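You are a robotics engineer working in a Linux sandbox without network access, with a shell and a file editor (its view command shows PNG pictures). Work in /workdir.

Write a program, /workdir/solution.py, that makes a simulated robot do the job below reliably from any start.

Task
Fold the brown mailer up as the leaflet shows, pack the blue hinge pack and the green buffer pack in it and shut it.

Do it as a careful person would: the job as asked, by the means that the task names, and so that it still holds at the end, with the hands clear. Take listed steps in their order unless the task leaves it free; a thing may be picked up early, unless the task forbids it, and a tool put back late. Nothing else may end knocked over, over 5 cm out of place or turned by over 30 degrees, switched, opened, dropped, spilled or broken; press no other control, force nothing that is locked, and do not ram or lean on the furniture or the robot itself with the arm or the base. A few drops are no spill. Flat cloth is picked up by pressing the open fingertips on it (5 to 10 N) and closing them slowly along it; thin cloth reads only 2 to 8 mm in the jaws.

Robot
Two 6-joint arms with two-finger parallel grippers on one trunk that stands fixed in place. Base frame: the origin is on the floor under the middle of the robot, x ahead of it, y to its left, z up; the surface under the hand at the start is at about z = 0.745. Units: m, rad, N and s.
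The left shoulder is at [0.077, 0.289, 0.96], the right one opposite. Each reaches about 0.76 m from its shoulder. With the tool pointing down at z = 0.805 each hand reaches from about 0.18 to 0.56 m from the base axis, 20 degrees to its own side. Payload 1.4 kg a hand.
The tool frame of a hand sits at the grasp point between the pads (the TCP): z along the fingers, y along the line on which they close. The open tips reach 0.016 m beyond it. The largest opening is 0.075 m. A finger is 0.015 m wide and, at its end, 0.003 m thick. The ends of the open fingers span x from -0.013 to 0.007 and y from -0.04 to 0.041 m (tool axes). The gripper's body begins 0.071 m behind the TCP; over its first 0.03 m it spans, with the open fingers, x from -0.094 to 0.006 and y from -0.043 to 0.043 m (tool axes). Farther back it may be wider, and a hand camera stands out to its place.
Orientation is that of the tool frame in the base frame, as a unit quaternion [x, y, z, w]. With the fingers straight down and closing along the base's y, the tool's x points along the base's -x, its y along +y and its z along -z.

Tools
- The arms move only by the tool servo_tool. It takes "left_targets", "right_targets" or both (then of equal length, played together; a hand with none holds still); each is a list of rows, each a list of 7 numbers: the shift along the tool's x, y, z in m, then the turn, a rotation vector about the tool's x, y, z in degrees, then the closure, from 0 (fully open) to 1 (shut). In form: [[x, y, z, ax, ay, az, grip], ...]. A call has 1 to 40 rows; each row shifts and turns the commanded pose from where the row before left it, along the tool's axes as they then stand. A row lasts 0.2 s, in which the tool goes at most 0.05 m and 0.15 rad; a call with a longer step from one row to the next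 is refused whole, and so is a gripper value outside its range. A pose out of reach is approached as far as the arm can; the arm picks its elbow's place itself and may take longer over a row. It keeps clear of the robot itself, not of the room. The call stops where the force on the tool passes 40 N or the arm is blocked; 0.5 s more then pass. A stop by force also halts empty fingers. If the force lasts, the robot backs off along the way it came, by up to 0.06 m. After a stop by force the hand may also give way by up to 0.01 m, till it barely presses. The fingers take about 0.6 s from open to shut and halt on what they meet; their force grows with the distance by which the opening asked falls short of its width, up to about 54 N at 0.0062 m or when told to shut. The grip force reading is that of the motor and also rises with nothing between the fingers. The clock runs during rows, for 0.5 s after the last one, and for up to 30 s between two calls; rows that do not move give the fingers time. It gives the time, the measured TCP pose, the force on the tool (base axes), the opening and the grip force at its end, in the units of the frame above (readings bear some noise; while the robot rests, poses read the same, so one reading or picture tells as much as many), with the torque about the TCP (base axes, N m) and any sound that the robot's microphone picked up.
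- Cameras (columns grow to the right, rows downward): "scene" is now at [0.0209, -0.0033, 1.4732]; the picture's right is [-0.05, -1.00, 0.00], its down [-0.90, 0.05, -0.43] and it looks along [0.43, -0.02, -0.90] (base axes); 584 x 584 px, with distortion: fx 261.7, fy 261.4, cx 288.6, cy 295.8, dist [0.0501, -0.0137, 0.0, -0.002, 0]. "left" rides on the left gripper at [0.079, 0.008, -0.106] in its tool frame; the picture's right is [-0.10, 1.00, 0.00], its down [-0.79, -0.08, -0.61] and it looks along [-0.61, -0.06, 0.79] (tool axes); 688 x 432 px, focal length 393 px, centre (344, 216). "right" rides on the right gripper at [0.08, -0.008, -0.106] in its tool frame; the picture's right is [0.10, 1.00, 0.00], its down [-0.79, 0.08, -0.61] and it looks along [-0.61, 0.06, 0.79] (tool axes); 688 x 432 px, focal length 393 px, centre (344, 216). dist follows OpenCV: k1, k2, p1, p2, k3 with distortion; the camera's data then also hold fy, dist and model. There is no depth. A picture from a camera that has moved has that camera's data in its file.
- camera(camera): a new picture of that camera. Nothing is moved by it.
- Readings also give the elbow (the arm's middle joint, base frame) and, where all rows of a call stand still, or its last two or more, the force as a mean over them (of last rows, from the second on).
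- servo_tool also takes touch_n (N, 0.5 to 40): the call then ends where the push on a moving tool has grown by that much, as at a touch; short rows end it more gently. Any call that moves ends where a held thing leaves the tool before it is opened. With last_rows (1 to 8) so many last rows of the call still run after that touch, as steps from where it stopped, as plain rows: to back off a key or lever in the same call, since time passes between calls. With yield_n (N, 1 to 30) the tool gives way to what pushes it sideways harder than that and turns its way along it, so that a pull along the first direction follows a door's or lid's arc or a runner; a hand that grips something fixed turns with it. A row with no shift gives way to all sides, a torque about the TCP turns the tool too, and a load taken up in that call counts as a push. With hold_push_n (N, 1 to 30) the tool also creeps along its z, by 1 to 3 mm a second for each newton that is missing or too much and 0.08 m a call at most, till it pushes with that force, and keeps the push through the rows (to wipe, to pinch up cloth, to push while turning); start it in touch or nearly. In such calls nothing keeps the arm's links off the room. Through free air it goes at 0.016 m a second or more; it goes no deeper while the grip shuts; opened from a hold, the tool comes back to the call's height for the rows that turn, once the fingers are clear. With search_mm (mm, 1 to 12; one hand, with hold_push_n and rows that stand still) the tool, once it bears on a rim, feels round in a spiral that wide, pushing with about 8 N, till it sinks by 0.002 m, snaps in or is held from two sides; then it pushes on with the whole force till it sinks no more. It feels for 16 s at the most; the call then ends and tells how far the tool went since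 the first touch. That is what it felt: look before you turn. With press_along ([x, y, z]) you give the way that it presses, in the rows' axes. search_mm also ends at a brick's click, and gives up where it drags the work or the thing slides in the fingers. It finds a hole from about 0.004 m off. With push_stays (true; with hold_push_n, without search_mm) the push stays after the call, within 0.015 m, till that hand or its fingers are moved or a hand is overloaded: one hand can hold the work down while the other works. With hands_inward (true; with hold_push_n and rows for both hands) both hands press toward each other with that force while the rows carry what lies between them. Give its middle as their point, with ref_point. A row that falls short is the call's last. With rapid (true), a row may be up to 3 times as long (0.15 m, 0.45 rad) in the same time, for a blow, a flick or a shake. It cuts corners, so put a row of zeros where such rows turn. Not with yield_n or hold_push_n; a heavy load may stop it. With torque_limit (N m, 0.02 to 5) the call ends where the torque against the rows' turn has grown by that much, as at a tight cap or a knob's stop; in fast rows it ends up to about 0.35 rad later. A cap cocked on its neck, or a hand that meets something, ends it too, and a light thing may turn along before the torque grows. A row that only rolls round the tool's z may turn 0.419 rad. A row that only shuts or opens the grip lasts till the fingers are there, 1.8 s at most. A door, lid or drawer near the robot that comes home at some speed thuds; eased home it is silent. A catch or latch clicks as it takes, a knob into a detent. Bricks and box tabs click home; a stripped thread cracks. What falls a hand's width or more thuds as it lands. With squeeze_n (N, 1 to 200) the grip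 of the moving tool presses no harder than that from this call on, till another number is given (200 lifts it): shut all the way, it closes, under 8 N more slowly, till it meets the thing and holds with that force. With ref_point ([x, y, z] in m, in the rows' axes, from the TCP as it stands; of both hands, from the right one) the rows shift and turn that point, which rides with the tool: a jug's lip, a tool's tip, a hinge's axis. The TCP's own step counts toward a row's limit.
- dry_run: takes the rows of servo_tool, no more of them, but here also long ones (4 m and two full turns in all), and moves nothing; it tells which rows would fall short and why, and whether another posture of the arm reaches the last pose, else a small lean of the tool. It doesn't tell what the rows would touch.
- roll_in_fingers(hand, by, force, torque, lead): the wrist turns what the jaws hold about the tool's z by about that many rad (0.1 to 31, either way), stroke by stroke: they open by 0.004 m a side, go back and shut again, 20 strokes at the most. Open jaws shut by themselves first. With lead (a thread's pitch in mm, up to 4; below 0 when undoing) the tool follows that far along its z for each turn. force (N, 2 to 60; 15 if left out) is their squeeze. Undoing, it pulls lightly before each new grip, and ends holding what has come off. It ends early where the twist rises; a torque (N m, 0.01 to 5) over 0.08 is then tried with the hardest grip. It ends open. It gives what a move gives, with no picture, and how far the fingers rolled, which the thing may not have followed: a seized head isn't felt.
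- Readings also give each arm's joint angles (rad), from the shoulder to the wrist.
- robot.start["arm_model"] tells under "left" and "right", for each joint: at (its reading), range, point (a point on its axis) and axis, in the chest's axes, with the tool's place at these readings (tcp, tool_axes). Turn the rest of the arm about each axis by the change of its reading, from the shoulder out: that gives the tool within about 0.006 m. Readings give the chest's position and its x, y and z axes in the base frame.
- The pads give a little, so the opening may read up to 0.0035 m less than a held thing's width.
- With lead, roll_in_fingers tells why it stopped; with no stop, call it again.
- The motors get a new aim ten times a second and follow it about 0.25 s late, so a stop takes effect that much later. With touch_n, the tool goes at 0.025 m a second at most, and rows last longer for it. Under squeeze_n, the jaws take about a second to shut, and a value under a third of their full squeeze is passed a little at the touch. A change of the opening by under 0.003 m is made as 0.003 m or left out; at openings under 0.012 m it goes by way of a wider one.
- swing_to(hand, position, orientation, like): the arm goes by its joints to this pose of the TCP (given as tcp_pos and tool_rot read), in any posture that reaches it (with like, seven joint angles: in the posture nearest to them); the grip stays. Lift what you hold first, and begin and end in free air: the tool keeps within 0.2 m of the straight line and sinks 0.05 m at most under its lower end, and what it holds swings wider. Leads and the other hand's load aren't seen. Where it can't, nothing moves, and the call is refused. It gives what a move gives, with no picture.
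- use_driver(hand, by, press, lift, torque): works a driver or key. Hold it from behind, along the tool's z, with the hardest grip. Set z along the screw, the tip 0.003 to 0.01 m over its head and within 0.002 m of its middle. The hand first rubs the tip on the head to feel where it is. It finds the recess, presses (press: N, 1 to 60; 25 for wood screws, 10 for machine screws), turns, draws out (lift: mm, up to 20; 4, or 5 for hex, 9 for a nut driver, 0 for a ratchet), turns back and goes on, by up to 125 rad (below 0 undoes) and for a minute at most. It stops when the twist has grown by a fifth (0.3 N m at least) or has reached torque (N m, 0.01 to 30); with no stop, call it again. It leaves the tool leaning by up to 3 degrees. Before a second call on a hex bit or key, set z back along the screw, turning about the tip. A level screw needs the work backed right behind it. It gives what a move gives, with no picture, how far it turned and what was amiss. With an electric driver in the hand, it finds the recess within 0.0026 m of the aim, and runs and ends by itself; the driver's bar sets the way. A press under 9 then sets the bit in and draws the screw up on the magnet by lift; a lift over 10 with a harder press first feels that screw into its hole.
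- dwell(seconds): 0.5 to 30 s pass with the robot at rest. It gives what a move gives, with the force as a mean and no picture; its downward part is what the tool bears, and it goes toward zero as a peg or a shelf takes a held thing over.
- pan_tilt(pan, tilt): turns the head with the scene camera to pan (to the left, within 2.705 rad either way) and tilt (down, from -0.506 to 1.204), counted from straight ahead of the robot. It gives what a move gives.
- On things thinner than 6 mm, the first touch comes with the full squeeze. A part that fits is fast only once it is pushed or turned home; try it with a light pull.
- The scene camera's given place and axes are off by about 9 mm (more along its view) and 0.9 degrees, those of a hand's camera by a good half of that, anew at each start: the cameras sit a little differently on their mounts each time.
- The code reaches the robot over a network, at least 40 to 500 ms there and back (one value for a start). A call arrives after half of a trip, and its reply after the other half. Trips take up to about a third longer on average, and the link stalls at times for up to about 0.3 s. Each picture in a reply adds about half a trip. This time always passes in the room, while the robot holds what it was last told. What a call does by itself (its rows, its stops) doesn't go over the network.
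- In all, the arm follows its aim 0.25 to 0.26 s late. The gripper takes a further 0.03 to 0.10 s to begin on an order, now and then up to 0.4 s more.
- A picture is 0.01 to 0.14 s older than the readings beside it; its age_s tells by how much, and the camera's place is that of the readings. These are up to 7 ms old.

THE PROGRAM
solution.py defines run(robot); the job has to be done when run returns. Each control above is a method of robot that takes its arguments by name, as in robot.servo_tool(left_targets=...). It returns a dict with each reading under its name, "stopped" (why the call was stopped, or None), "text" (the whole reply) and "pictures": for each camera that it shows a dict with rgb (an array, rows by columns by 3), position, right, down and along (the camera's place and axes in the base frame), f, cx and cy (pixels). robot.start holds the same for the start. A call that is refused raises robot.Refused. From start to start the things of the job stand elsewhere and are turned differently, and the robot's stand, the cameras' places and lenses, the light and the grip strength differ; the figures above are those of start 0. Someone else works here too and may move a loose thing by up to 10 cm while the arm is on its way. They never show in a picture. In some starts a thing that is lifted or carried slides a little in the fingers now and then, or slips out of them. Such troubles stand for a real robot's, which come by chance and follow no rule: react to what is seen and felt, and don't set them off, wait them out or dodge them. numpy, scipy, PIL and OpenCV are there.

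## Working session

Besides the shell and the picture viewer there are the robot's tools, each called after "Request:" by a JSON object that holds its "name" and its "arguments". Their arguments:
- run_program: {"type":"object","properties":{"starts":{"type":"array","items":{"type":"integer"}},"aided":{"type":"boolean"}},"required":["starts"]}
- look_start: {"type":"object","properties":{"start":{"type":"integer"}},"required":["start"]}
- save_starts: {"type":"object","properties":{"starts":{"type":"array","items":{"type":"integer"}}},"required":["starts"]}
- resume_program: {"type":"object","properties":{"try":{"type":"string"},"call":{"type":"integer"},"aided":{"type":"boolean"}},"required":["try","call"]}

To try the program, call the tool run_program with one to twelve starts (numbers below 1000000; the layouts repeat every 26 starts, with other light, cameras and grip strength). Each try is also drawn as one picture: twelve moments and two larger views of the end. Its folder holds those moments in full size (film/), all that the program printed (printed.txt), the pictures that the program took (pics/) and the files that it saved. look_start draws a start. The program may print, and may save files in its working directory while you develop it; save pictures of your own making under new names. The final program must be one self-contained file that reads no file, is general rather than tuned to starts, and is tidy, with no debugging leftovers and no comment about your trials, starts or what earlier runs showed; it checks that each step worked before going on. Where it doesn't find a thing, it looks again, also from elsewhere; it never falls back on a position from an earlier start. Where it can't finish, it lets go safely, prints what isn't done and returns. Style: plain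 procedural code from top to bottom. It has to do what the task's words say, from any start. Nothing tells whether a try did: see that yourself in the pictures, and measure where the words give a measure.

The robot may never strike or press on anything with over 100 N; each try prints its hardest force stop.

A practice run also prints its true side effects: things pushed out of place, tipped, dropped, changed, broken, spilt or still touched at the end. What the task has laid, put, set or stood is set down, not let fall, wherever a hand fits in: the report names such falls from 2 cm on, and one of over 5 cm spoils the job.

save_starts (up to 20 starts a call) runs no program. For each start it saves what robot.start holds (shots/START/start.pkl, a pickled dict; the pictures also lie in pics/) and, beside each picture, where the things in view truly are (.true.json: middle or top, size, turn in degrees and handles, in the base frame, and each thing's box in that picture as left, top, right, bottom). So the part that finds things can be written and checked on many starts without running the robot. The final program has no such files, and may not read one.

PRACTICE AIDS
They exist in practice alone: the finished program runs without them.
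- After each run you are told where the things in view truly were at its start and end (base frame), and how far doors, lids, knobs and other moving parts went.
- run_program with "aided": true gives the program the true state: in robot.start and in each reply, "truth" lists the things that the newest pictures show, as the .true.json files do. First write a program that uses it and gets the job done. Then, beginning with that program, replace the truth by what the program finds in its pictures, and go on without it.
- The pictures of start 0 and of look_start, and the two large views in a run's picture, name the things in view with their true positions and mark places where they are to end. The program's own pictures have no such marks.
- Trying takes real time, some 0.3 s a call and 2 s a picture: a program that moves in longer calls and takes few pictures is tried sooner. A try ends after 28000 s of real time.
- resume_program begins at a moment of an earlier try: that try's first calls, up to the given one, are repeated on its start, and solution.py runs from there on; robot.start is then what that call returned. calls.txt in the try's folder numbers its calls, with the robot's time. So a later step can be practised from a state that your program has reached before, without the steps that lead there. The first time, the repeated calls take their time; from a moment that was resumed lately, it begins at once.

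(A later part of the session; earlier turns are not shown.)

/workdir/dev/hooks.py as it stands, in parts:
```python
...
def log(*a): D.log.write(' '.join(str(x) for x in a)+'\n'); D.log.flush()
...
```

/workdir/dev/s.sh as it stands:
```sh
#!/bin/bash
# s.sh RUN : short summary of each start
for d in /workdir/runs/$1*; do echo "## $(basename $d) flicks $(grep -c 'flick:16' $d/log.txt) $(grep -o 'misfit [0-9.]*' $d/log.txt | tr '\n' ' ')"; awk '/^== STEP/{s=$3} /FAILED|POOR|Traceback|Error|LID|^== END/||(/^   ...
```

Request:
{"name": "run_program", "arguments": {"starts": [0,1,5,6,12,13], "aided": true}}

```text
start 0: the program ran to its end; ended at 1051 s after 432 calls; force stops 0; side effects: none; picture: runs/055_start0/film.png
truly, at the start (base frame, m): brown mailer middle [0.325, -0.025, 0.746], turned -90.0 degrees; blue hinge pack middle [0.34, 0.326, 0.755], turned 123.0 degrees; brown mailer inside top [0.329, -0.025, 0.748], turned -90.0 degrees; green buffer pack middle [0.307, -0.35, 0.754], turned -103.0 degrees; brown mailer left outer wall middle [0.325, 0.117, 0.746], turned to 0.0 degrees (shut 90.0, open 0.0); brown mailer right wall top middle [0.325, -0.205, 0.746], turned to 0.0 degrees (shut 90.0, open 0.0); brown mailer left wall top middle [0.325, 0.155, 0.746], turned to 0.0 degrees (shut 90.0, open 0.0); brown mailer right outer wall middle [0.325, -0.167, 0.746], turned to 0.0 degrees (shut 90.0, open 0.0); brown mailer right inner wall middle [0.325, -0.242, 0.746], turned to 0.0 degrees (shut 90.0, open 0.0); brown mailer right back ear middle [0.424, -0.16, 0.746], turned to 0.0 degrees (shut 90.0, open 0.0); brown mailer left inner wall middle [0.325, 0.192, 0.746], turned to 0.0 degrees (shut 90.0, open 0.0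); brown mailer left front ear middle [0.226, 0.11, 0.746], turned to -0.0 degrees (shut 90.0, open 0.0); brown mailer left back ear middle [0.424, 0.11, 0.746], turned to 0.0 degrees (shut 90.0, open 0.0); brown mailer right front ear middle [0.226, -0.16, 0.746], turned to -0.0 degrees (shut 90.0, open 0.0); brown mailer front wall middle [0.225, -0.025, 0.746], turned to 0.0 degrees (shut 90.0, open 0.0); brown mailer right lid wing middle [0.526, -0.148, 0.746], turned to 0.0 degrees (shut 90.0, open 0.0)
truly, at the end (base frame, m): brown mailer left wall top middle [0.416, 0.11, 0.814], turned to 93.1 degrees (shut 90.0, open 0.0); brown mailer right wall top middle [0.421, -0.1, 0.815], turned to 88.6 degrees (shut 90.0, open 0.0); brown mailer left outer wall middle [0.416, 0.113, 0.781], turned to 89.6 degrees (shut 90.0, open 0.0); brown mailer left inner wall middle [0.416, 0.106, 0.781], turned to 86.3 degrees (shut 90.0, open 0.0); brown mailer right outer wall middle [0.422, -0.104, 0.781], turned to 89.6 degrees (shut 90.0, open 0.0); brown mailer left lid wing middle [0.416, 0.101, 0.787], turned to 90.8 degrees (shut 90.0, open 0.0); brown mailer right inner wall middle [0.421, -0.097, 0.781], turned to 90.8 degrees (shut 90.0, open 0.0); brown mailer right lid wing middle [0.421, -0.091, 0.787], turned to 92.0 degrees (shut 90.0, open 0.0); brown mailer front wall middle [0.352, 0.003, 0.78], turned to 89.3 degrees (shut 90.0, open 0.0); brown mailer lid middle [0.419, 0.005, 0.812], turned to 90.9 degrees (shut 90.0, open 0.0)
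truly, parts that move: brown mailer left outer wall turns from 90 (shut) to 0 (open) degrees: 0 at the start, -0.2 to 94.1 on the way, 89.6 at the end; brown mailer right wall top turns from 90 (shut) to 0 (open) degrees: 0 at the start, 0 to 96.8 on the way, 88.6 at the end; brown mailer left wall top turns from 90 (shut) to 0 (open) degrees: 0 at the start, -0.3 to 94.1 on the way, 93.1 at the end; brown mailer right outer wall turns from 90 (shut) to 0 (open) degrees: 0 at the start, 0 to 90.4 on the way, 89.6 at the end; brown mailer right inner wall turns from 90 (shut) to 0 (open) degrees: 0 at the start, 0 to 111.6 on the way, 90.8 at the end; brown mailer right back ear turns from 90 (shut) to 0 (open) degrees: 0 at the start, -0.7 to 154.3 on the way, 89.6 at the end; brown mailer left inner wall turns from 90 (shut) to 0 (open) degrees: 0 at the start, 0 to 111.7 on the way, 86.3 at the end; brown mailer left front ear turns from 90 (shut) to 0 (open) degrees: -0 at the start, -4.8 to 126.2 on the way, 89.6 at the end

start 1: the program ran to its end; ended at 1276 s after 505 calls; force stops 0; side effects: none; picture: runs/055_start1/film.png
truly, at the start (base frame, m): brown mailer middle [0.425, -0.025, 0.746], turned -90.0 degrees; blue hinge pack middle [0.486, 0.331, 0.755], turned 13.0 degrees; brown mailer inside top [0.429, -0.025, 0.748], turned -90.0 degrees; green buffer pack middle [0.475, -0.371, 0.754], turned -74.0 degrees; brown mailer left front ear middle [0.326, 0.11, 0.746], turned to -0.0 degrees (shut 90.0, open 0.0); brown mailer left outer wall middle [0.425, 0.117, 0.746], turned to 0.0 degrees (shut 90.0, open 0.0); brown mailer left wall top middle [0.425, 0.155, 0.746], turned to 0.0 degrees (shut 90.0, open 0.0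); brown mailer left inner wall middle [0.425, 0.192, 0.746], turned to 0.0 degrees (shut 90.0, open 0.0); brown mailer front wall middle [0.325, -0.025, 0.746], turned to 0.0 degrees (shut 90.0, open 0.0); brown mailer left back ear middle [0.524, 0.11, 0.746], turned to 0.0 degrees (shut 90.0, open 0.0); brown mailer back wall middle [0.526, -0.025, 0.746], turned to -0.0 degrees (shut 90.0, open 0.0); brown mailer right front ear middle [0.326, -0.16, 0.746], turned to -0.0 degrees (shut 90.0, open 0.0); brown mailer right outer wall middle [0.425, -0.167, 0.746], turned to 0.0 degrees (shut 90.0, open 0.0); brown mailer left lid wing middle [0.626, 0.098, 0.746], turned to 0.0 degrees (shut 90.0, open 0.0); brown mailer lid middle [0.624, -0.025, 0.746], turned to 0.0 degrees (shut 90.0, open 0.0); brown mailer right wall top middle [0.425, -0.205, 0.746], turned to 0.0 degrees (shut 90.0, open 0.0)
truly, at the end (base frame, m): brown mailer right wall top middle [0.329, -0.113, 0.814], turned to 92.8 degrees (shut 90.0, open 0.0); brown mailer left lid wing middle [0.374, 0.085, 0.828], turned to 89.0 degrees (shut 90.0, open 0.0); brown mailer left wall top middle [0.38, 0.091, 0.814], turned to 93.8 degrees (shut 90.0, open 0.0); brown mailer right lid wing middle [0.327, -0.104, 0.828], turned to 88.4 degrees (shut 90.0, open 0.0); brown mailer right outer wall middle [0.329, -0.116, 0.781], turned to 89.6 degrees (shut 90.0, open 0.0); brown mailer left outer wall middle [0.381, 0.095, 0.781], turned to 89.6 degrees (shut 90.0, open 0.0); brown mailer right inner wall middle [0.33, -0.109, 0.781], turned to 86.6 degrees (shut 90.0, open 0.0); brown mailer tuck flap middle [0.283, 0.007, 0.875], turned to 48.3 degrees (shut 90.0, open 0.0); brown mailer lid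 middle [0.365, -0.013, 0.849], turned to 56.8 degrees (shut 90.0, open 0.0); brown mailer front wall middle [0.291, 0.005, 0.78], turned to 90.7 degrees (shut 90.0, open 0.0); brown mailer back wall middle [0.419, -0.027, 0.781], turned to 91.0 degrees (shut 90.0, open 0.0)
truly, parts that move: brown mailer left front ear turns from 90 (shut) to 0 (open) degrees: -0 at the start, -2.9 to 123 on the way, 89.6 at the end; brown mailer left outer wall turns from 90 (shut) to 0 (open) degrees: 0 at the start, -0.1 to 94.8 on the way, 89.6 at the end; brown mailer left wall top turns from 90 (shut) to 0 (open) degrees: 0 at the start, -0.5 to 94.8 on the way, 93.8 at the end; brown mailer left inner wall turns from 90 (shut) to 0 (open) degrees: 0 at the start, -0.7 to 105.3 on the way, 89.6 at the end; brown mailer front wall turns from 90 (shut) to 0 (open) degrees: 0 at the start, 0 to 136.7 on the way, 90.7 at the end; brown mailer left back ear turns from 90 (shut) to 0 (open) degrees: 0 at the start, -13.4 to 129.9 on the way, 89.6 at the end; brown mailer back wall turns from 90 (shut) to 0 (open) degrees: -0 at the start, -0.4 to 141.9 on the way, 91 at the end; brown mailer right front ear turns from 90 (shut) to 0 (open) degrees: -0 at the start, -2.9 to 155.8 on the way, 89.6 at the end
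Not done, because the lid has not stayed shut: shutting the lid

start 5: the program ran to its end; ended at 1179 s after 448 calls; force stops 0; side effects: none; picture: runs/055_start5/film.png
truly, at the start (base frame, m): brown mailer middle [0.292, 0.075, 0.746], turned -90.0 degrees; blue hinge pack middle [0.351, 0.436, 0.755], turned 17.0 degrees; brown mailer inside top [0.296, 0.075, 0.748], turned -90.0 degrees; green buffer pack middle [0.305, -0.242, 0.754], turned -79.0 degrees; brown mailer right outer wall middle [0.291, -0.067, 0.746], turned to 0.0 degrees (shut 90.0, open 0.0); brown mailer left inner wall middle [0.293, 0.292, 0.746], turned to 0.0 degrees (shut 90.0, open 0.0); brown mailer left wall top middle [0.292, 0.255, 0.746], turned to 0.0 degrees (shut 90.0, open 0.0); brown mailer right front ear middle [0.192, -0.059, 0.746], turned to -0.0 degrees (shut 90.0, open 0.0); brown mailer right wall top middle [0.291, -0.104, 0.746], turned to 0.0 degrees (shut 90.0, open 0.0); brown mailer left back ear middle [0.391, 0.21, 0.746], turned to 0.0 degrees (shut 90.0, open 0.0); brown mailer left outer wall middle [0.292, 0.218, 0.746], turned to 0.0 degrees (shut 90.0, open 0.0); brown mailer front wall middle [0.191, 0.076, 0.746], turned to 0.0 degrees (shut 90.0, open 0.0); brown mailer right inner wall middle [0.29, -0.141, 0.746], turned to 0.0 degrees (shut 90.0, open 0.0); brown mailer right back ear middle [0.39, -0.06, 0.746], turned to 0.0 degrees (shut 90.0, open 0.0); brown mailer back wall middle [0.392, 0.075, 0.746], turned to -0.0 degrees (shut 90.0, open 0.0); brown mailer left lid wing middle [0.493, 0.197, 0.746], turned to 0.0 degrees (shut 90.0, open 0.0)
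truly, at the end (base frame, m): brown mailer left wall top middle [0.409, 0.097, 0.814], turned to 91.0 degrees (shut 90.0, open 0.0); brown mailer left outer wall middle [0.409, 0.1, 0.781], turned to 89.6 degrees (shut 90.0, open 0.0); brown mailer right front ear middle [0.394, -0.116, 0.779], turned to 89.6 degrees (shut 90.0, open 0.0); brown mailer right wall top middle [0.43, -0.112, 0.814], turned to 90.4 degrees (shut 90.0, open 0.0); brown mailer left inner wall middle [0.41, 0.093, 0.781], turned to 88.3 degrees (shut 90.0, open 0.0); brown mailer left lid wing middle [0.411, 0.089, 0.787], turned to 90.8 degrees (shut 90.0, open 0.0); brown mailer right outer wall middle [0.431, -0.116, 0.781], turned to 89.6 degrees (shut 90.0, open 0.0); brown mailer right inner wall middle [0.43, -0.109, 0.781], turned to 89.0 degrees (shut 90.0, open 0.0); brown mailer right lid wing middle [0.43, -0.104, 0.787], turned to 90.9 degrees (shut 90.0, open 0.0); brown mailer front wall middle [0.354, -0.014, 0.78], turned to 89.8 degrees (shut 90.0, open 0.0); brown mailer lid middle [0.421, -0.008, 0.812], turned to 91.5 degrees (shut 90.0, open 0.0)
truly, parts that move: brown mailer right outer wall turns from 90 (shut) to 0 (open) degrees: 0 at the start, -0.4 to 94.6 on the way, 89.6 at the end; brown mailer left inner wall turns from 90 (shut) to 0 (open) degrees: 0 at the start, 0 to 110.2 on the way, 88.3 at the end; brown mailer left wall top turns from 90 (shut) to 0 (open) degrees: 0 at the start, 0 to 94.6 on the way, 91 at the end; brown mailer right front ear turns from 90 (shut) to 0 (open) degrees: -0 at the start, -3.3 to 124.9 on the way, 89.6 at the end; brown mailer right wall top turns from 90 (shut) to 0 (open) degrees: 0 at the start, -0.3 to 92.4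 on the way, 90.4 at the end; brown mailer left back ear turns from 90 (shut) to 0 (open) degrees: 0 at the start, -0.8 to 153.5 on the way, 89.6 at the end; brown mailer left outer wall turns from 90 (shut) to 0 (open) degrees: 0 at the start, 0 to 90.4 on the way, 89.6 at the end; brown mailer front wall turns from 90 (shut) to 0 (open) degrees: 0 at the start, 0 to 136.9 on the way, 89.8 at the end

start 6: the program ran to its end; ended at 1000 s after 424 calls; force stops 0; side effects: none; picture: runs/055_start6/film.png
truly, at the start (base frame, m): brown mailer middle [0.375, -0.075, 0.746], turned -90.0 degrees; blue hinge pack middle [0.377, 0.276, 0.755], turned -119.0 degrees; brown mailer inside top [0.379, -0.075, 0.748], turned -90.0 degrees; green buffer pack middle [0.406, -0.422, 0.754], turned -82.0 degrees; brown mailer left front ear middle [0.276, 0.06, 0.746], turned to -0.0 degrees (shut 90.0, open 0.0); brown mailer left outer wall middle [0.375, 0.067, 0.746], turned to 0.0 degrees (shut 90.0, open 0.0); brown mailer left wall top middle [0.375, 0.105, 0.746], turned to 0.0 degrees (shut 90.0, open 0.0); brown mailer left inner wall middle [0.375, 0.142, 0.746], turned to 0.0 degrees (shut 90.0, open 0.0); brown mailer left back ear middle [0.474, 0.06, 0.746], turned to 0.0 degrees (shut 90.0, open 0.0); brown mailer front wall middle [0.275, -0.075, 0.746], turned to 0.0 degrees (shut 90.0, open 0.0); brown mailer back wall middle [0.476, -0.075, 0.746], turned to -0.0 degrees (shut 90.0, open 0.0); brown mailer left lid wing middle [0.576, 0.048, 0.746], turned to 0.0 degrees (shut 90.0, open 0.0); brown mailer right inner wall middle [0.375, -0.292, 0.746], turned to 0.0 degrees (shut 90.0, open 0.0); brown mailer right front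 ear middle [0.276, -0.21, 0.746], turned to -0.0 degrees (shut 90.0, open 0.0); brown mailer lid middle [0.574, -0.075, 0.746], turned to 0.0 degrees (shut 90.0, open 0.0); brown mailer right wall top middle [0.375, -0.255, 0.746], turned to 0.0 degrees (shut 90.0, open 0.0)
truly, at the end (base frame, m): brown mailer middle [0.408, -0.082, 0.746], turned -67.0 degrees; blue hinge pack middle [0.406, -0.037, 0.758], turned -69.0 degrees; brown mailer inside top [0.412, -0.08, 0.748], turned -67.0 degrees; green buffer pack middle [0.431, -0.123, 0.757], turned -68.0 degrees; brown mailer right front ear middle [0.415, -0.193, 0.78], turned to 89.6 degrees (shut 90.0, open 0.0); brown mailer right wall top middle [0.449, -0.179, 0.815], turned to 88.4 degrees (shut 90.0, open 0.0); brown mailer right outer wall middle [0.45, -0.182, 0.781], turned to 89.6 degrees (shut 90.0, open 0.0); brown mailer right inner wall middle [0.447, -0.175, 0.781], turned to 91.0 degrees (shut 90.0, open 0.0); brown mailer right lid wing middle [0.514, -0.17, 0.881], turned to 0.1 degrees (shut 90.0, open 0.0); brown mailer front wall middle [0.346, -0.108, 0.78], turned to 89.5 degrees (shut 90.0, open 0.0); brown mailer right back ear middle [0.482, -0.165, 0.779], turned to 89.6 degrees (shut 90.0, open 0.0); brown mailer tuck flap middle [0.44, -0.069, 0.96], turned to 56.7 degrees (shut 90.0, open 0.0); brown mailer lid middle [0.466, -0.057, 0.879], turned to 1.3 degrees (shut 90.0, open 0.0); brown mailer left lid wing middle [0.404, 0.04, 0.88], turned to 48.8 degrees (shut 90.0, open 0.0); brown mailer back wall middle [0.469, -0.056, 0.781], turned to 90.9 degrees (shut 90.0, open 0.0); brown mailer left wall top middle [0.367, 0.015, 0.815], turned to 86.3 degrees (shut 90.0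, open 0.0)
truly, parts that move: brown mailer left front ear turns from 90 (shut) to 0 (open) degrees: -0 at the start, -4 to 126.1 on the way, 89.6 at the end; brown mailer left outer wall turns from 90 (shut) to 0 (open) degrees: 0 at the start, -0.1 to 94.2 on the way, 89.6 at the end; brown mailer left wall top turns from 90 (shut) to 0 (open) degrees: 0 at the start, -0.3 to 89.5 on the way, 86.3 at the end; brown mailer left inner wall turns from 90 (shut) to 0 (open) degrees: 0 at the start, 0 to 110.7 on the way, 93.1 at the end; brown mailer left back ear turns from 90 (shut) to 0 (open) degrees: 0 at the start, -15.4 to 130.1 on the way, 89.6 at the end; brown mailer front wall turns from 90 (shut) to 0 (open) degrees: 0 at the start, 0 to 137.4 on the way, 89.5 at the end; brown mailer back wall turns from 90 (shut) to 0 (open) degrees: -0 at the start, -0.2 to 142.4 on the way, 90.9 at the end; brown mailer left lid wing turns from 90 (shut) to 0 (open) degrees: 0 at the start, -3.5 to 86.1 on the way, 48.8 at the end
Not done, because the left wing has not stayed in: folding in the left wing, folding in the right wing, shutting the lid

start 12: the program ran to its end; ended at 1227 s after 439 calls; force stops 0; side effects: none; picture: runs/055_start12/film.png
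truly, at the start (base frame, m): brown mailer middle [0.325, 0.125, 0.746], turned -90.0 degrees; blue hinge pack middle [0.307, 0.475, 0.755], turned 52.0 degrees; brown mailer inside top [0.329, 0.125, 0.748], turned -90.0 degrees; green buffer pack middle [0.338, -0.23, 0.754], turned -95.0 degrees; brown mailer left wall top middle [0.325, 0.305, 0.746], turned to 0.0 degrees (shut 90.0, open 0.0); brown mailer left outer wall middle [0.325, 0.267, 0.746], turned to 0.0 degrees (shut 90.0, open 0.0); brown mailer right outer wall middle [0.325, -0.017, 0.746], turned to 0.0 degrees (shut 90.0, open 0.0); brown mailer right front ear middle [0.226, -0.01, 0.746], turned to -0.0 degrees (shut 90.0, open 0.0); brown mailer left inner wall middle [0.325, 0.342, 0.746], turned to 0.0 degrees (shut 90.0, open 0.0); brown mailer right wall top middle [0.325, -0.055, 0.746], turned to 0.0 degrees (shut 90.0, open 0.0); brown mailer right inner wall middle [0.325, -0.092, 0.746], turned to 0.0 degrees (shut 90.0, open 0.0); brown mailer left front ear middle [0.226, 0.26, 0.746], turned to -0.0 degrees (shut 90.0, open 0.0); brown mailer left back ear middle [0.424, 0.26, 0.746], turned to 0.0 degrees (shut 90.0, open 0.0); brown mailer right back ear middle [0.424, -0.01, 0.746], turned to 0.0 degrees (shut 90.0, open 0.0); brown mailer front wall middle [0.225, 0.125, 0.746], turned to 0.0 degrees (shut 90.0, open 0.0); brown mailer back wall middle [0.426, 0.125, 0.746], turned to -0.0 degrees (shut 90.0, open 0.0)
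truly, at the end (base frame, m): brown mailer right wall top middle [0.414, -0.109, 0.814], turned to 93.8 degrees (shut 90.0, open 0.0); brown mailer right outer wall middle [0.414, -0.113, 0.781], turned to 89.6 degrees (shut 90.0, open 0.0); brown mailer left wall top middle [0.423, 0.101, 0.814], turned to 92.0 degrees (shut 90.0, open 0.0); brown mailer right inner wall middle [0.414, -0.105, 0.781], turned to 85.6 degrees (shut 90.0, open 0.0); brown mailer right lid wing middle [0.415, -0.099, 0.787], turned to 94.2 degrees (shut 90.0, open 0.0); brown mailer left outer wall middle [0.424, 0.104, 0.781], turned to 89.6 degrees (shut 90.0, open 0.0); brown mailer left inner wall middle [0.423, 0.097, 0.781], turned to 87.9 degrees (shut 90.0, open 0.0); brown mailer left lid wing middle [0.423, 0.093, 0.787], turned to 88.6 degrees (shut 90.0, open 0.0); brown mailer front wall middle [0.352, -0.001, 0.78], turned to 89.3 degrees (shut 90.0, open 0.0); brown mailer lid middle [0.419, -0.004, 0.812], turned to 90.9 degrees (shut 90.0, open 0.0)
truly, parts that move: brown mailer left wall top turns from 90 (shut) to 0 (open) degrees: 0 at the start, 0 to 98 on the way, 92 at the end; brown mailer left outer wall turns from 90 (shut) to 0 (open) degrees: 0 at the start, 0 to 90.4 on the way, 89.6 at the end; brown mailer right outer wall turns from 90 (shut) to 0 (open) degrees: 0 at the start, -0.1 to 94.2 on the way, 89.6 at the end; brown mailer right front ear turns from 90 (shut) to 0 (open) degrees: -0 at the start, -4.8 to 125.1 on the way, 89.6 at the end; brown mailer left inner wall turns from 90 (shut) to 0 (open) degrees: 0 at the start, 0 to 107.6 on the way, 87.9 at the end; brown mailer right wall top turns from 90 (shut) to 0 (open) degrees: 0 at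 the start, -0.2 to 94.9 on the way, 93.8 at the end; brown mailer right inner wall turns from 90 (shut) to 0 (open) degrees: 0 at the start, 0 to 111.4 on the way, 85.6 at the end; brown mailer left front ear turns from 90 (shut) to 0 (open) degrees: -0 at the start, -4.8 to 154.9 on the way, 89.6 at the end

start 13: the program ran to its end; ended at 1123 s after 444 calls; force stops 0; side effects: none; picture: runs/055_start13/film.png
truly, at the start (base frame, m): brown mailer middle [0.425, 0.125, 0.746], turned -90.0 degrees; blue hinge pack middle [0.457, 0.447, 0.755], turned -93.0 degrees; brown mailer inside top [0.429, 0.125, 0.748], turned -90.0 degrees; green buffer pack middle [0.494, -0.211, 0.754], turned -84.0 degrees; brown mailer left inner wall middle [0.425, 0.342, 0.746], turned to 0.0 degrees (shut 90.0, open 0.0); brown mailer left front ear middle [0.326, 0.26, 0.746], turned to -0.0 degrees (shut 90.0, open 0.0); brown mailer left wall top middle [0.425, 0.305, 0.746], turned to 0.0 degrees (shut 90.0, open 0.0); brown mailer right inner wall middle [0.425, -0.092, 0.746], turned to 0.0 degrees (shut 90.0, open 0.0); brown mailer left outer wall middle [0.425, 0.267, 0.746], turned to 0.0 degrees (shut 90.0, open 0.0); brown mailer right wall top middle [0.425, -0.055, 0.746], turned to 0.0 degrees (shut 90.0, open 0.0); brown mailer right front ear middle [0.326, -0.01, 0.746], turned to -0.0 degrees (shut 90.0, open 0.0)
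truly, at the end (base frame, m): brown mailer middle [0.394, 0.001, 0.746], turned -86.0 degrees; blue hinge pack middle [0.399, 0.045, 0.758], turned -86.0 degrees; brown mailer inside top [0.398, 0.001, 0.748], turned -86.0 degrees; green buffer pack middle [0.405, -0.035, 0.757], turned -86.0 degrees; brown mailer right wall top middle [0.402, -0.104, 0.815], turned to 89.6 degrees (shut 90.0, open 0.0); brown mailer right front ear middle [0.365, -0.107, 0.78], turned to 89.6 degrees (shut 90.0, open 0.0); brown mailer right outer wall middle [0.402, -0.107, 0.781], turned to 89.6 degrees (shut 90.0, open 0.0); brown mailer left wall top middle [0.386, 0.106, 0.814], turned to 90.5 degrees (shut 90.0, open 0.0); brown mailer right inner wall middle [0.401, -0.1, 0.781], turned to 89.8 degrees (shut 90.0, open 0.0); brown mailer left inner wall middle [0.386, 0.102, 0.781], turned to 88.9 degrees (shut 90.0, open 0.0); brown mailer right back ear middle [0.497, -0.097, 0.78], turned to 89.2 degrees (shut 90.0, open 0.0); brown mailer left back ear middle [0.481, 0.113, 0.78], turned to 89.2 degrees (shut 90.0, open 0.0); brown mailer front wall middle [0.327, -0.004, 0.78], turned to 89.4 degrees (shut 90.0, open 0.0)
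truly, parts that move: brown mailer left inner wall turns from 90 (shut) to 0 (open) degrees: 0 at the start, 0 to 110.2 on the way, 88.9 at the end; brown mailer left front ear turns from 90 (shut) to 0 (open) degrees: -0 at the start, -5.2 to 145.7 on the way, 89.6 at the end; brown mailer left wall top turns from 90 (shut) to 0 (open) degrees: 0 at the start, 0 to 93.6 on the way, 90.5 at the end; brown mailer right inner wall turns from 90 (shut) to 0 (open) degrees: 0 at the start, 0 to 109.6 on the way, 89.8 at the end; brown mailer left outer wall turns from 90 (shut) to 0 (open) degrees: 0 at the start, -0.1 to 90.4 on the way, 89.6 at the end; brown mailer right wall top turns from 90 (shut) to 0 (open) degrees: 0 at the start, -0.2 to 91.5 on the way, 89.6 at the end; brown mailer right front ear turns from 90 (shut) to 0 (open) degrees: -0 at the start, -5.2 to 118.2 on the way, 89.6 at the end; brown mailer left back ear turns from 90 (shut) to 0 (open) degrees: 0 at the start, -0.8 to 95.4 on the way, 89.2 at the end
Not done, because the tuck flap is not in the jaws: folding the tuck flap, folding in the left wing, folding in the right wing, shutting the lid
```

```bash
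cd /workdir; dev/s.sh 055
```

```text
## 055_start0 flicks 3 misfit 0.94 
  [13] 407 LID 3 true -0.3
  [13] 432 LID 91 true 90.9
  [13] == END t=1051 box [0 1 0] -0 B=91 F=89 Lid=91 Tuck=89 lI=86 lO=90 lT=93 lW=91 lbe=90 lfe=90 rI=91 rO=90 rT=89 rW=92 rbe=90 rfe=90
## 055_start1 flicks 5 misfit 1.08 
  [13] 409 LID 1 true 0.1
  [13]   ! 427  ["left hand out of reach, approached as far as the arm can: row 7 (row 7: the arm would meet the robot's body; short by 0.006 m and 0.052 rad)"]
  [13]   POOR FIT q=0.19 miss=677 extra=252
  [13] 435 LID 61 true 56.0
  [13] 435 FAILED the lid has not stayed shut
  [13] 447 LID 59 true 56.0
  [13] 467 LID 55 true 56.8
  [13] 467 FAILED the lid has not stayed shut
  [13] 479 LID 55 true 56.8
  [13] 499 LID 53 true 56.8
  [13] 499 FAILED the lid has not stayed shut
  [13] == END t=1276 box [-3  5  0] -0 B=91 F=91 Lid=57 Tuck=48 lI=90 lO=90 lT=94 lW=89 lbe=90 lfe=90 rI=87 rO=90 rT=93 rW=88 rbe=90 rfe=90
## 055_start12 flicks 4 misfit 0.88 
  [13] 414 LID 1 true -0.6
  [13] 439 LID 91 true 90.9
  [13] == END t=1227 box [ 2 -2  0] 0 B=91 F=89 Lid=91 Tuck=89 lI=88 lO=90 lT=92 lW=89 lbe=90 lfe=90 rI=86 rO=90 rT=94 rW=94 rbe=90 rfe=90
## 055_start13 flicks 4 misfit 1.20 
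  [3] 134 FAILED the left back ear has not stayed in
  [3] 161 FAILED the left back ear has not stayed in
  [10] 400 FAILED the tuck flap is not in the jaws
  [10] 417 FAILED the tuck flap is not in the jaws
  [10] 434 FAILED the tuck flap is not in the jaws
  [10] == END t=1122 box [ 5 -3  0] 1 B=7 F=89 lI=89 lO=90 lT=90 lbe=89 lfe=90 rI=90 rO=90 rT=90 rbe=89 rfe=90
## 055_start5 flicks 3 misfit 0.97 
  [13] 391 LID 1 true -0.1
  [13] 416 LID 53 true 55.7
  [13] 416 FAILED the lid has not stayed shut
  [13] 428 LID 51 true 55.7
  [13] 448 LID 91 true 91.5
  [13] == END t=1179 box [-3 -5  0] 0 B=90 F=90 Lid=92 Tuck=88 lI=88 lO=90 lT=91 lW=91 lbe=90 lfe=90 rI=89 rO=90 rT=90 rW=91 rbe=90 rfe=90
## 055_start6 flicks 4 misfit 1.02 
  [10]   ! 344  ["right hand out of reach, approached as far as the arm can: row 5 (row 5: the arm would meet the robot's body; short by 0.011 m and 0.035 rad)"]
  [11]   ! 368  ["right hand out of reach, approached as far as the arm can: row 5 (row 5: the arm would meet the robot's body; short by 0.01 m and 0.035 rad)"]
  [11] 372 FAILED the left wing has not stayed in
  [11] 395 FAILED the left wing has not stayed in
  [11] 418 FAILED the left wing has not stayed in
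  [11] == END t=1000 box [0 2 0] -0 B=91 F=90 Lid=1 Tuck=57 lI=93 lO=90 lT=86 lW=49 lbe=90 lfe=90 rI=91 rO=90 rT=88 rbe=90 rfe=90
```

```bash
cd /workdir; cat > dev/v.sh <<'E'
#!/bin/bash
# v.sh RUN_startN from to : log lines of these calls
awk -v a=$2 -v b=$3 '$1~/^[0-9]+$/{on=($1>=a&&$1<=b)} on' /workdir/runs/$1/log.txt | grep -v -E "let_go|^ +TRUE" | sed 's/\[ */[/g; s/  */ /g; s/ t=[0-9]*//' | cut -c1-${4:-150}
E
chmod +x dev/v.sh; dev/v.sh 055_start6 338 372; echo; dev/v.sh 055_start1 405 435
```

```text
338 l fold_tuck:6 [65 59 188] e [-4 -3 -3] 2 F [-2 2 2] op 2 | box [-2 2 1] -1 B=86 Lid=-6 Tuck=104
339 wait 8 | box [-2 2 1] -2 
340 l fold_tuck:8 [27 61 211] e [-5 -1 -2] 2 F [-1 1 0] op 2 | box [-3 3 1] -1 B=90 Lid=5 Tuck=57
341 l fold_tuck:9 [28 60 212] e [-3 -2 0] 1 F [0 0 -1] op 37 | box [-3 3 0] -1 Lid=1
342 l fold_tuck:10 [39 172 217] e [0 2 3] 1 F [0 -2 -1] op 37 | box [-3 3 0] -1 
 ! 344 ["right hand out of reach, approached as far as the arm can: row 5 (row 5: the arm would meet the robot's body; short by 0.011 m and 0.035 rad)
344 r lift_off:3 [-115 161 5] e [0 0 0] 0 F [0 0 -2] op 0 SHORT 76 | box [-3 3 0] -1 
348 SURVEY fold_tuck:13 at 416 1 -1.0 moved 2 -1 q=0.91 miss=1333 extra=0 F=88 B=90 Lid=1 Tuck=56 
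== STEP 11 fold_wing left call 348
351 SURVEY fold_wing:3 at 415 1 -1.0 moved -0 -0 q=0.93 miss=1316 extra=19 F=88 B=90 Lid=1 Tuck=56 
352 r steady:3 [-30 106 88] e [0 1 3] 0 F [0 -1 1] op 0 | box [-4 3 0] -0 
353 r steady:4 [-118 164 3] e [-88 59 -69] 24 F [0 0 1] op 0 | box [-4 3 0] -0 
354 l fold_wing:6 [66 128 149] e [0 -1 1] 0 F [2 1 0] op 44 | box [-4 3 0] -0 
355 l fold_wing:7 [66 128 149] e [-1 -1 1] 0 F [1 1 0] op 2 | box [-4 3 0] -0 Lid=-1
356 l fold_wing:8 [34 91 151] e [-1 -1 3] 1 F [-2 2 1] op 2 | box [16 -14 0] 13 lW=86
357 wait 5 | box [16 -14 0] 13 
358 l fold_wing:10 [38 113 150] e [-3 -2 2] 1 F [0 -1 0] op 2 | box [16 -12 0] 14 lW=40
359 l fold_wing:11 [38 114 149] e [-2 -1 1] 0 F [-1 0 0] op 30 | box [16 -12 0] 14 
360 l fold_wing:12 [-14 165 153] e [0 0 5] 1 F [1 0 0] op 30 | box [16 -12 0] 14 
361 l fold_wing:14 [76 135 141] e [-1 0 1] 0 F [4 2 0] op 39 | box [16 -12 0] 14 
362 l fold_wing:15 [55 84 140] e [-1 3 0] 1 F [-1 1 0] op 39 | box [8 -32 0] 16 Lid=3 lW=55
363 l fold_wing:16 [58 63 141] e [-2 -1 1] 0 F [-1 0 0] op 17 | box [6 -40 0] 16 lW=49
364 wait 10 | box [6 -40 0] 16 
365 l fold_wing:18 [55 106 140] e [-1 1 0] 0 F [-2 0 1] op 44 | box [4 -39 0] 18 
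366 l fold_wing:19 [56 186 161] e [0 1 1] 0 F [-2 -1 0] op 44 | box [4 -39 0] 18 
 ! 368 ["right hand out of reach, approached as far as the arm can: row 5 (row 5: the arm would meet the robot's body; short by 0.01 m and 0.035 rad)"
368 r lift_off:3 [-112 160 7] e [0 0 0] 0 F [1 0 -1] op 0 SHORT 77 | box [4 -39 0] 18 
372 SURVEY fold_wing:22 at 421 -41 17.0 moved 5 -42 q=0.94 miss=1264 extra=0 F=88 B=91 Lid=1 Tuck=56 lW=47 
372 FAILED the left wing has not stayed in

406 SURVEY measure_lid:2 at 428 9 0.8 moved 0 0 q=0.84 miss=1160 extra=2 F=88 B=90 Lid=1 Tuck=50 lW=87 rW=82 
407 l measure_lid:3 [-1 239 159] e [-1 -1 -1] 0 F [-3 1 -2] op 75 | box [1 0 0] -0 
409 LID 1 true 0.1
410 l steady:3 [-32 105 85] e [-2 0 0] 0 F [0 1 2] op 0 | box [1 0 0] -0 
411 l steady:4 [-40 106 65] e [-10 1 -7] 2 F [3 -3 19] op 0 | box [1 0 1] -0 
412 r shut_lid:6 [82 28 162] e [-3 -2 -6] 2 F [3 0 1] op 0 | box [1 0 1] -0 
413 r shut_lid:7 [-22 33 109] e [0 3 -6] 2 F [2 -1 1] op 0 | box [-67 6 0] -21 Lid=14
414 wait 10 | box [-68 6 0] -21 
415 r shut_lid:9 [14 118 206] e [1 -2 1] 0 F [-4 0 -2] op 0 | box [-69 6 0] -22 Lid=10
417 r shut_lid:12 [14 22 220] e [-1 0 1] 0 F [2 0 0] op 57 | box [-69 6 0] -22 
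418 r shut_lid:13 [-31 15 154] e [8 -7 14] 3 F [1 0 3] op 57 | box [-69 6 0] -22 Lid=34 rW=86
419 r shut_lid:14 [-5 12 137] e [22 -10 20] 6 F [2 2 2] op 36 | box [-69 6 0] -22 Lid=42 rW=88
420 r shut_lid:15 [-21 6 110] e [17 -16 17] 6 F [0 0 4] op 39 | box [-69 6 0] -21 Lid=62
421 r shut_lid:16 [-44 13 88] e [12 -9 -1] 3 F [0 -2 2] op 57 | box [-99 0 0] -24 Lid=68
422 r shut_lid:17 [-47 11 76] e [12 -11 6] 3 F [2 1 13] op 57 | box [-99 0 0] -24 Lid=86
423 wait 25 | box [-99 0 0] -24 
424 r shut_lid:19 [-50 19 91] e [6 -3 3] 1 F [1 0 0] op 57 | box [-100 0 0] -24 Lid=67
425 r lift_off:3 [-48 20 182] e [3 1 0] 1 F [-1 0 -2] op 57 | box [-100 0 0] -24 Lid=56
 ! 427 ["left hand out of reach, approached as far as the arm can: row 7 (row 7: the arm would meet the robot's body; short by 0.006 m and 0.052 rad)"
427 l lift_off:3 [-127 157 2] e [0 0 0] 0 F [0 1 2] op 0 SHORT 78 | box [-100 0 0] -24 
428 l park:5 [-134 394 181] e [-2 1 -4] 1 F [-2 -1 0] op 75 | box [-100 0 0] -24 
429 l park:5 [-134 395 181] e [-2 2 -4] 1 F [-1 -1 0] op 75 | box [-100 0 0] -24 
 POOR FIT q=0.19 miss=677 extra=252
432 SURVEY measure_lid:2 at 322 6 -24.5 moved -106 -3 q=0.47 miss=278 extra=82 F=88 B=86 Lid=89 Tuck=50 lW=87 rW=82 
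433 l measure_lid:3 [-2 239 157] e [-2 -1 -3] 1 F [-3 1 -1] op 75 | box [5 4 0] 1 
435 LID 61 true 56.0
435 FAILED the lid has not stayed shut
```

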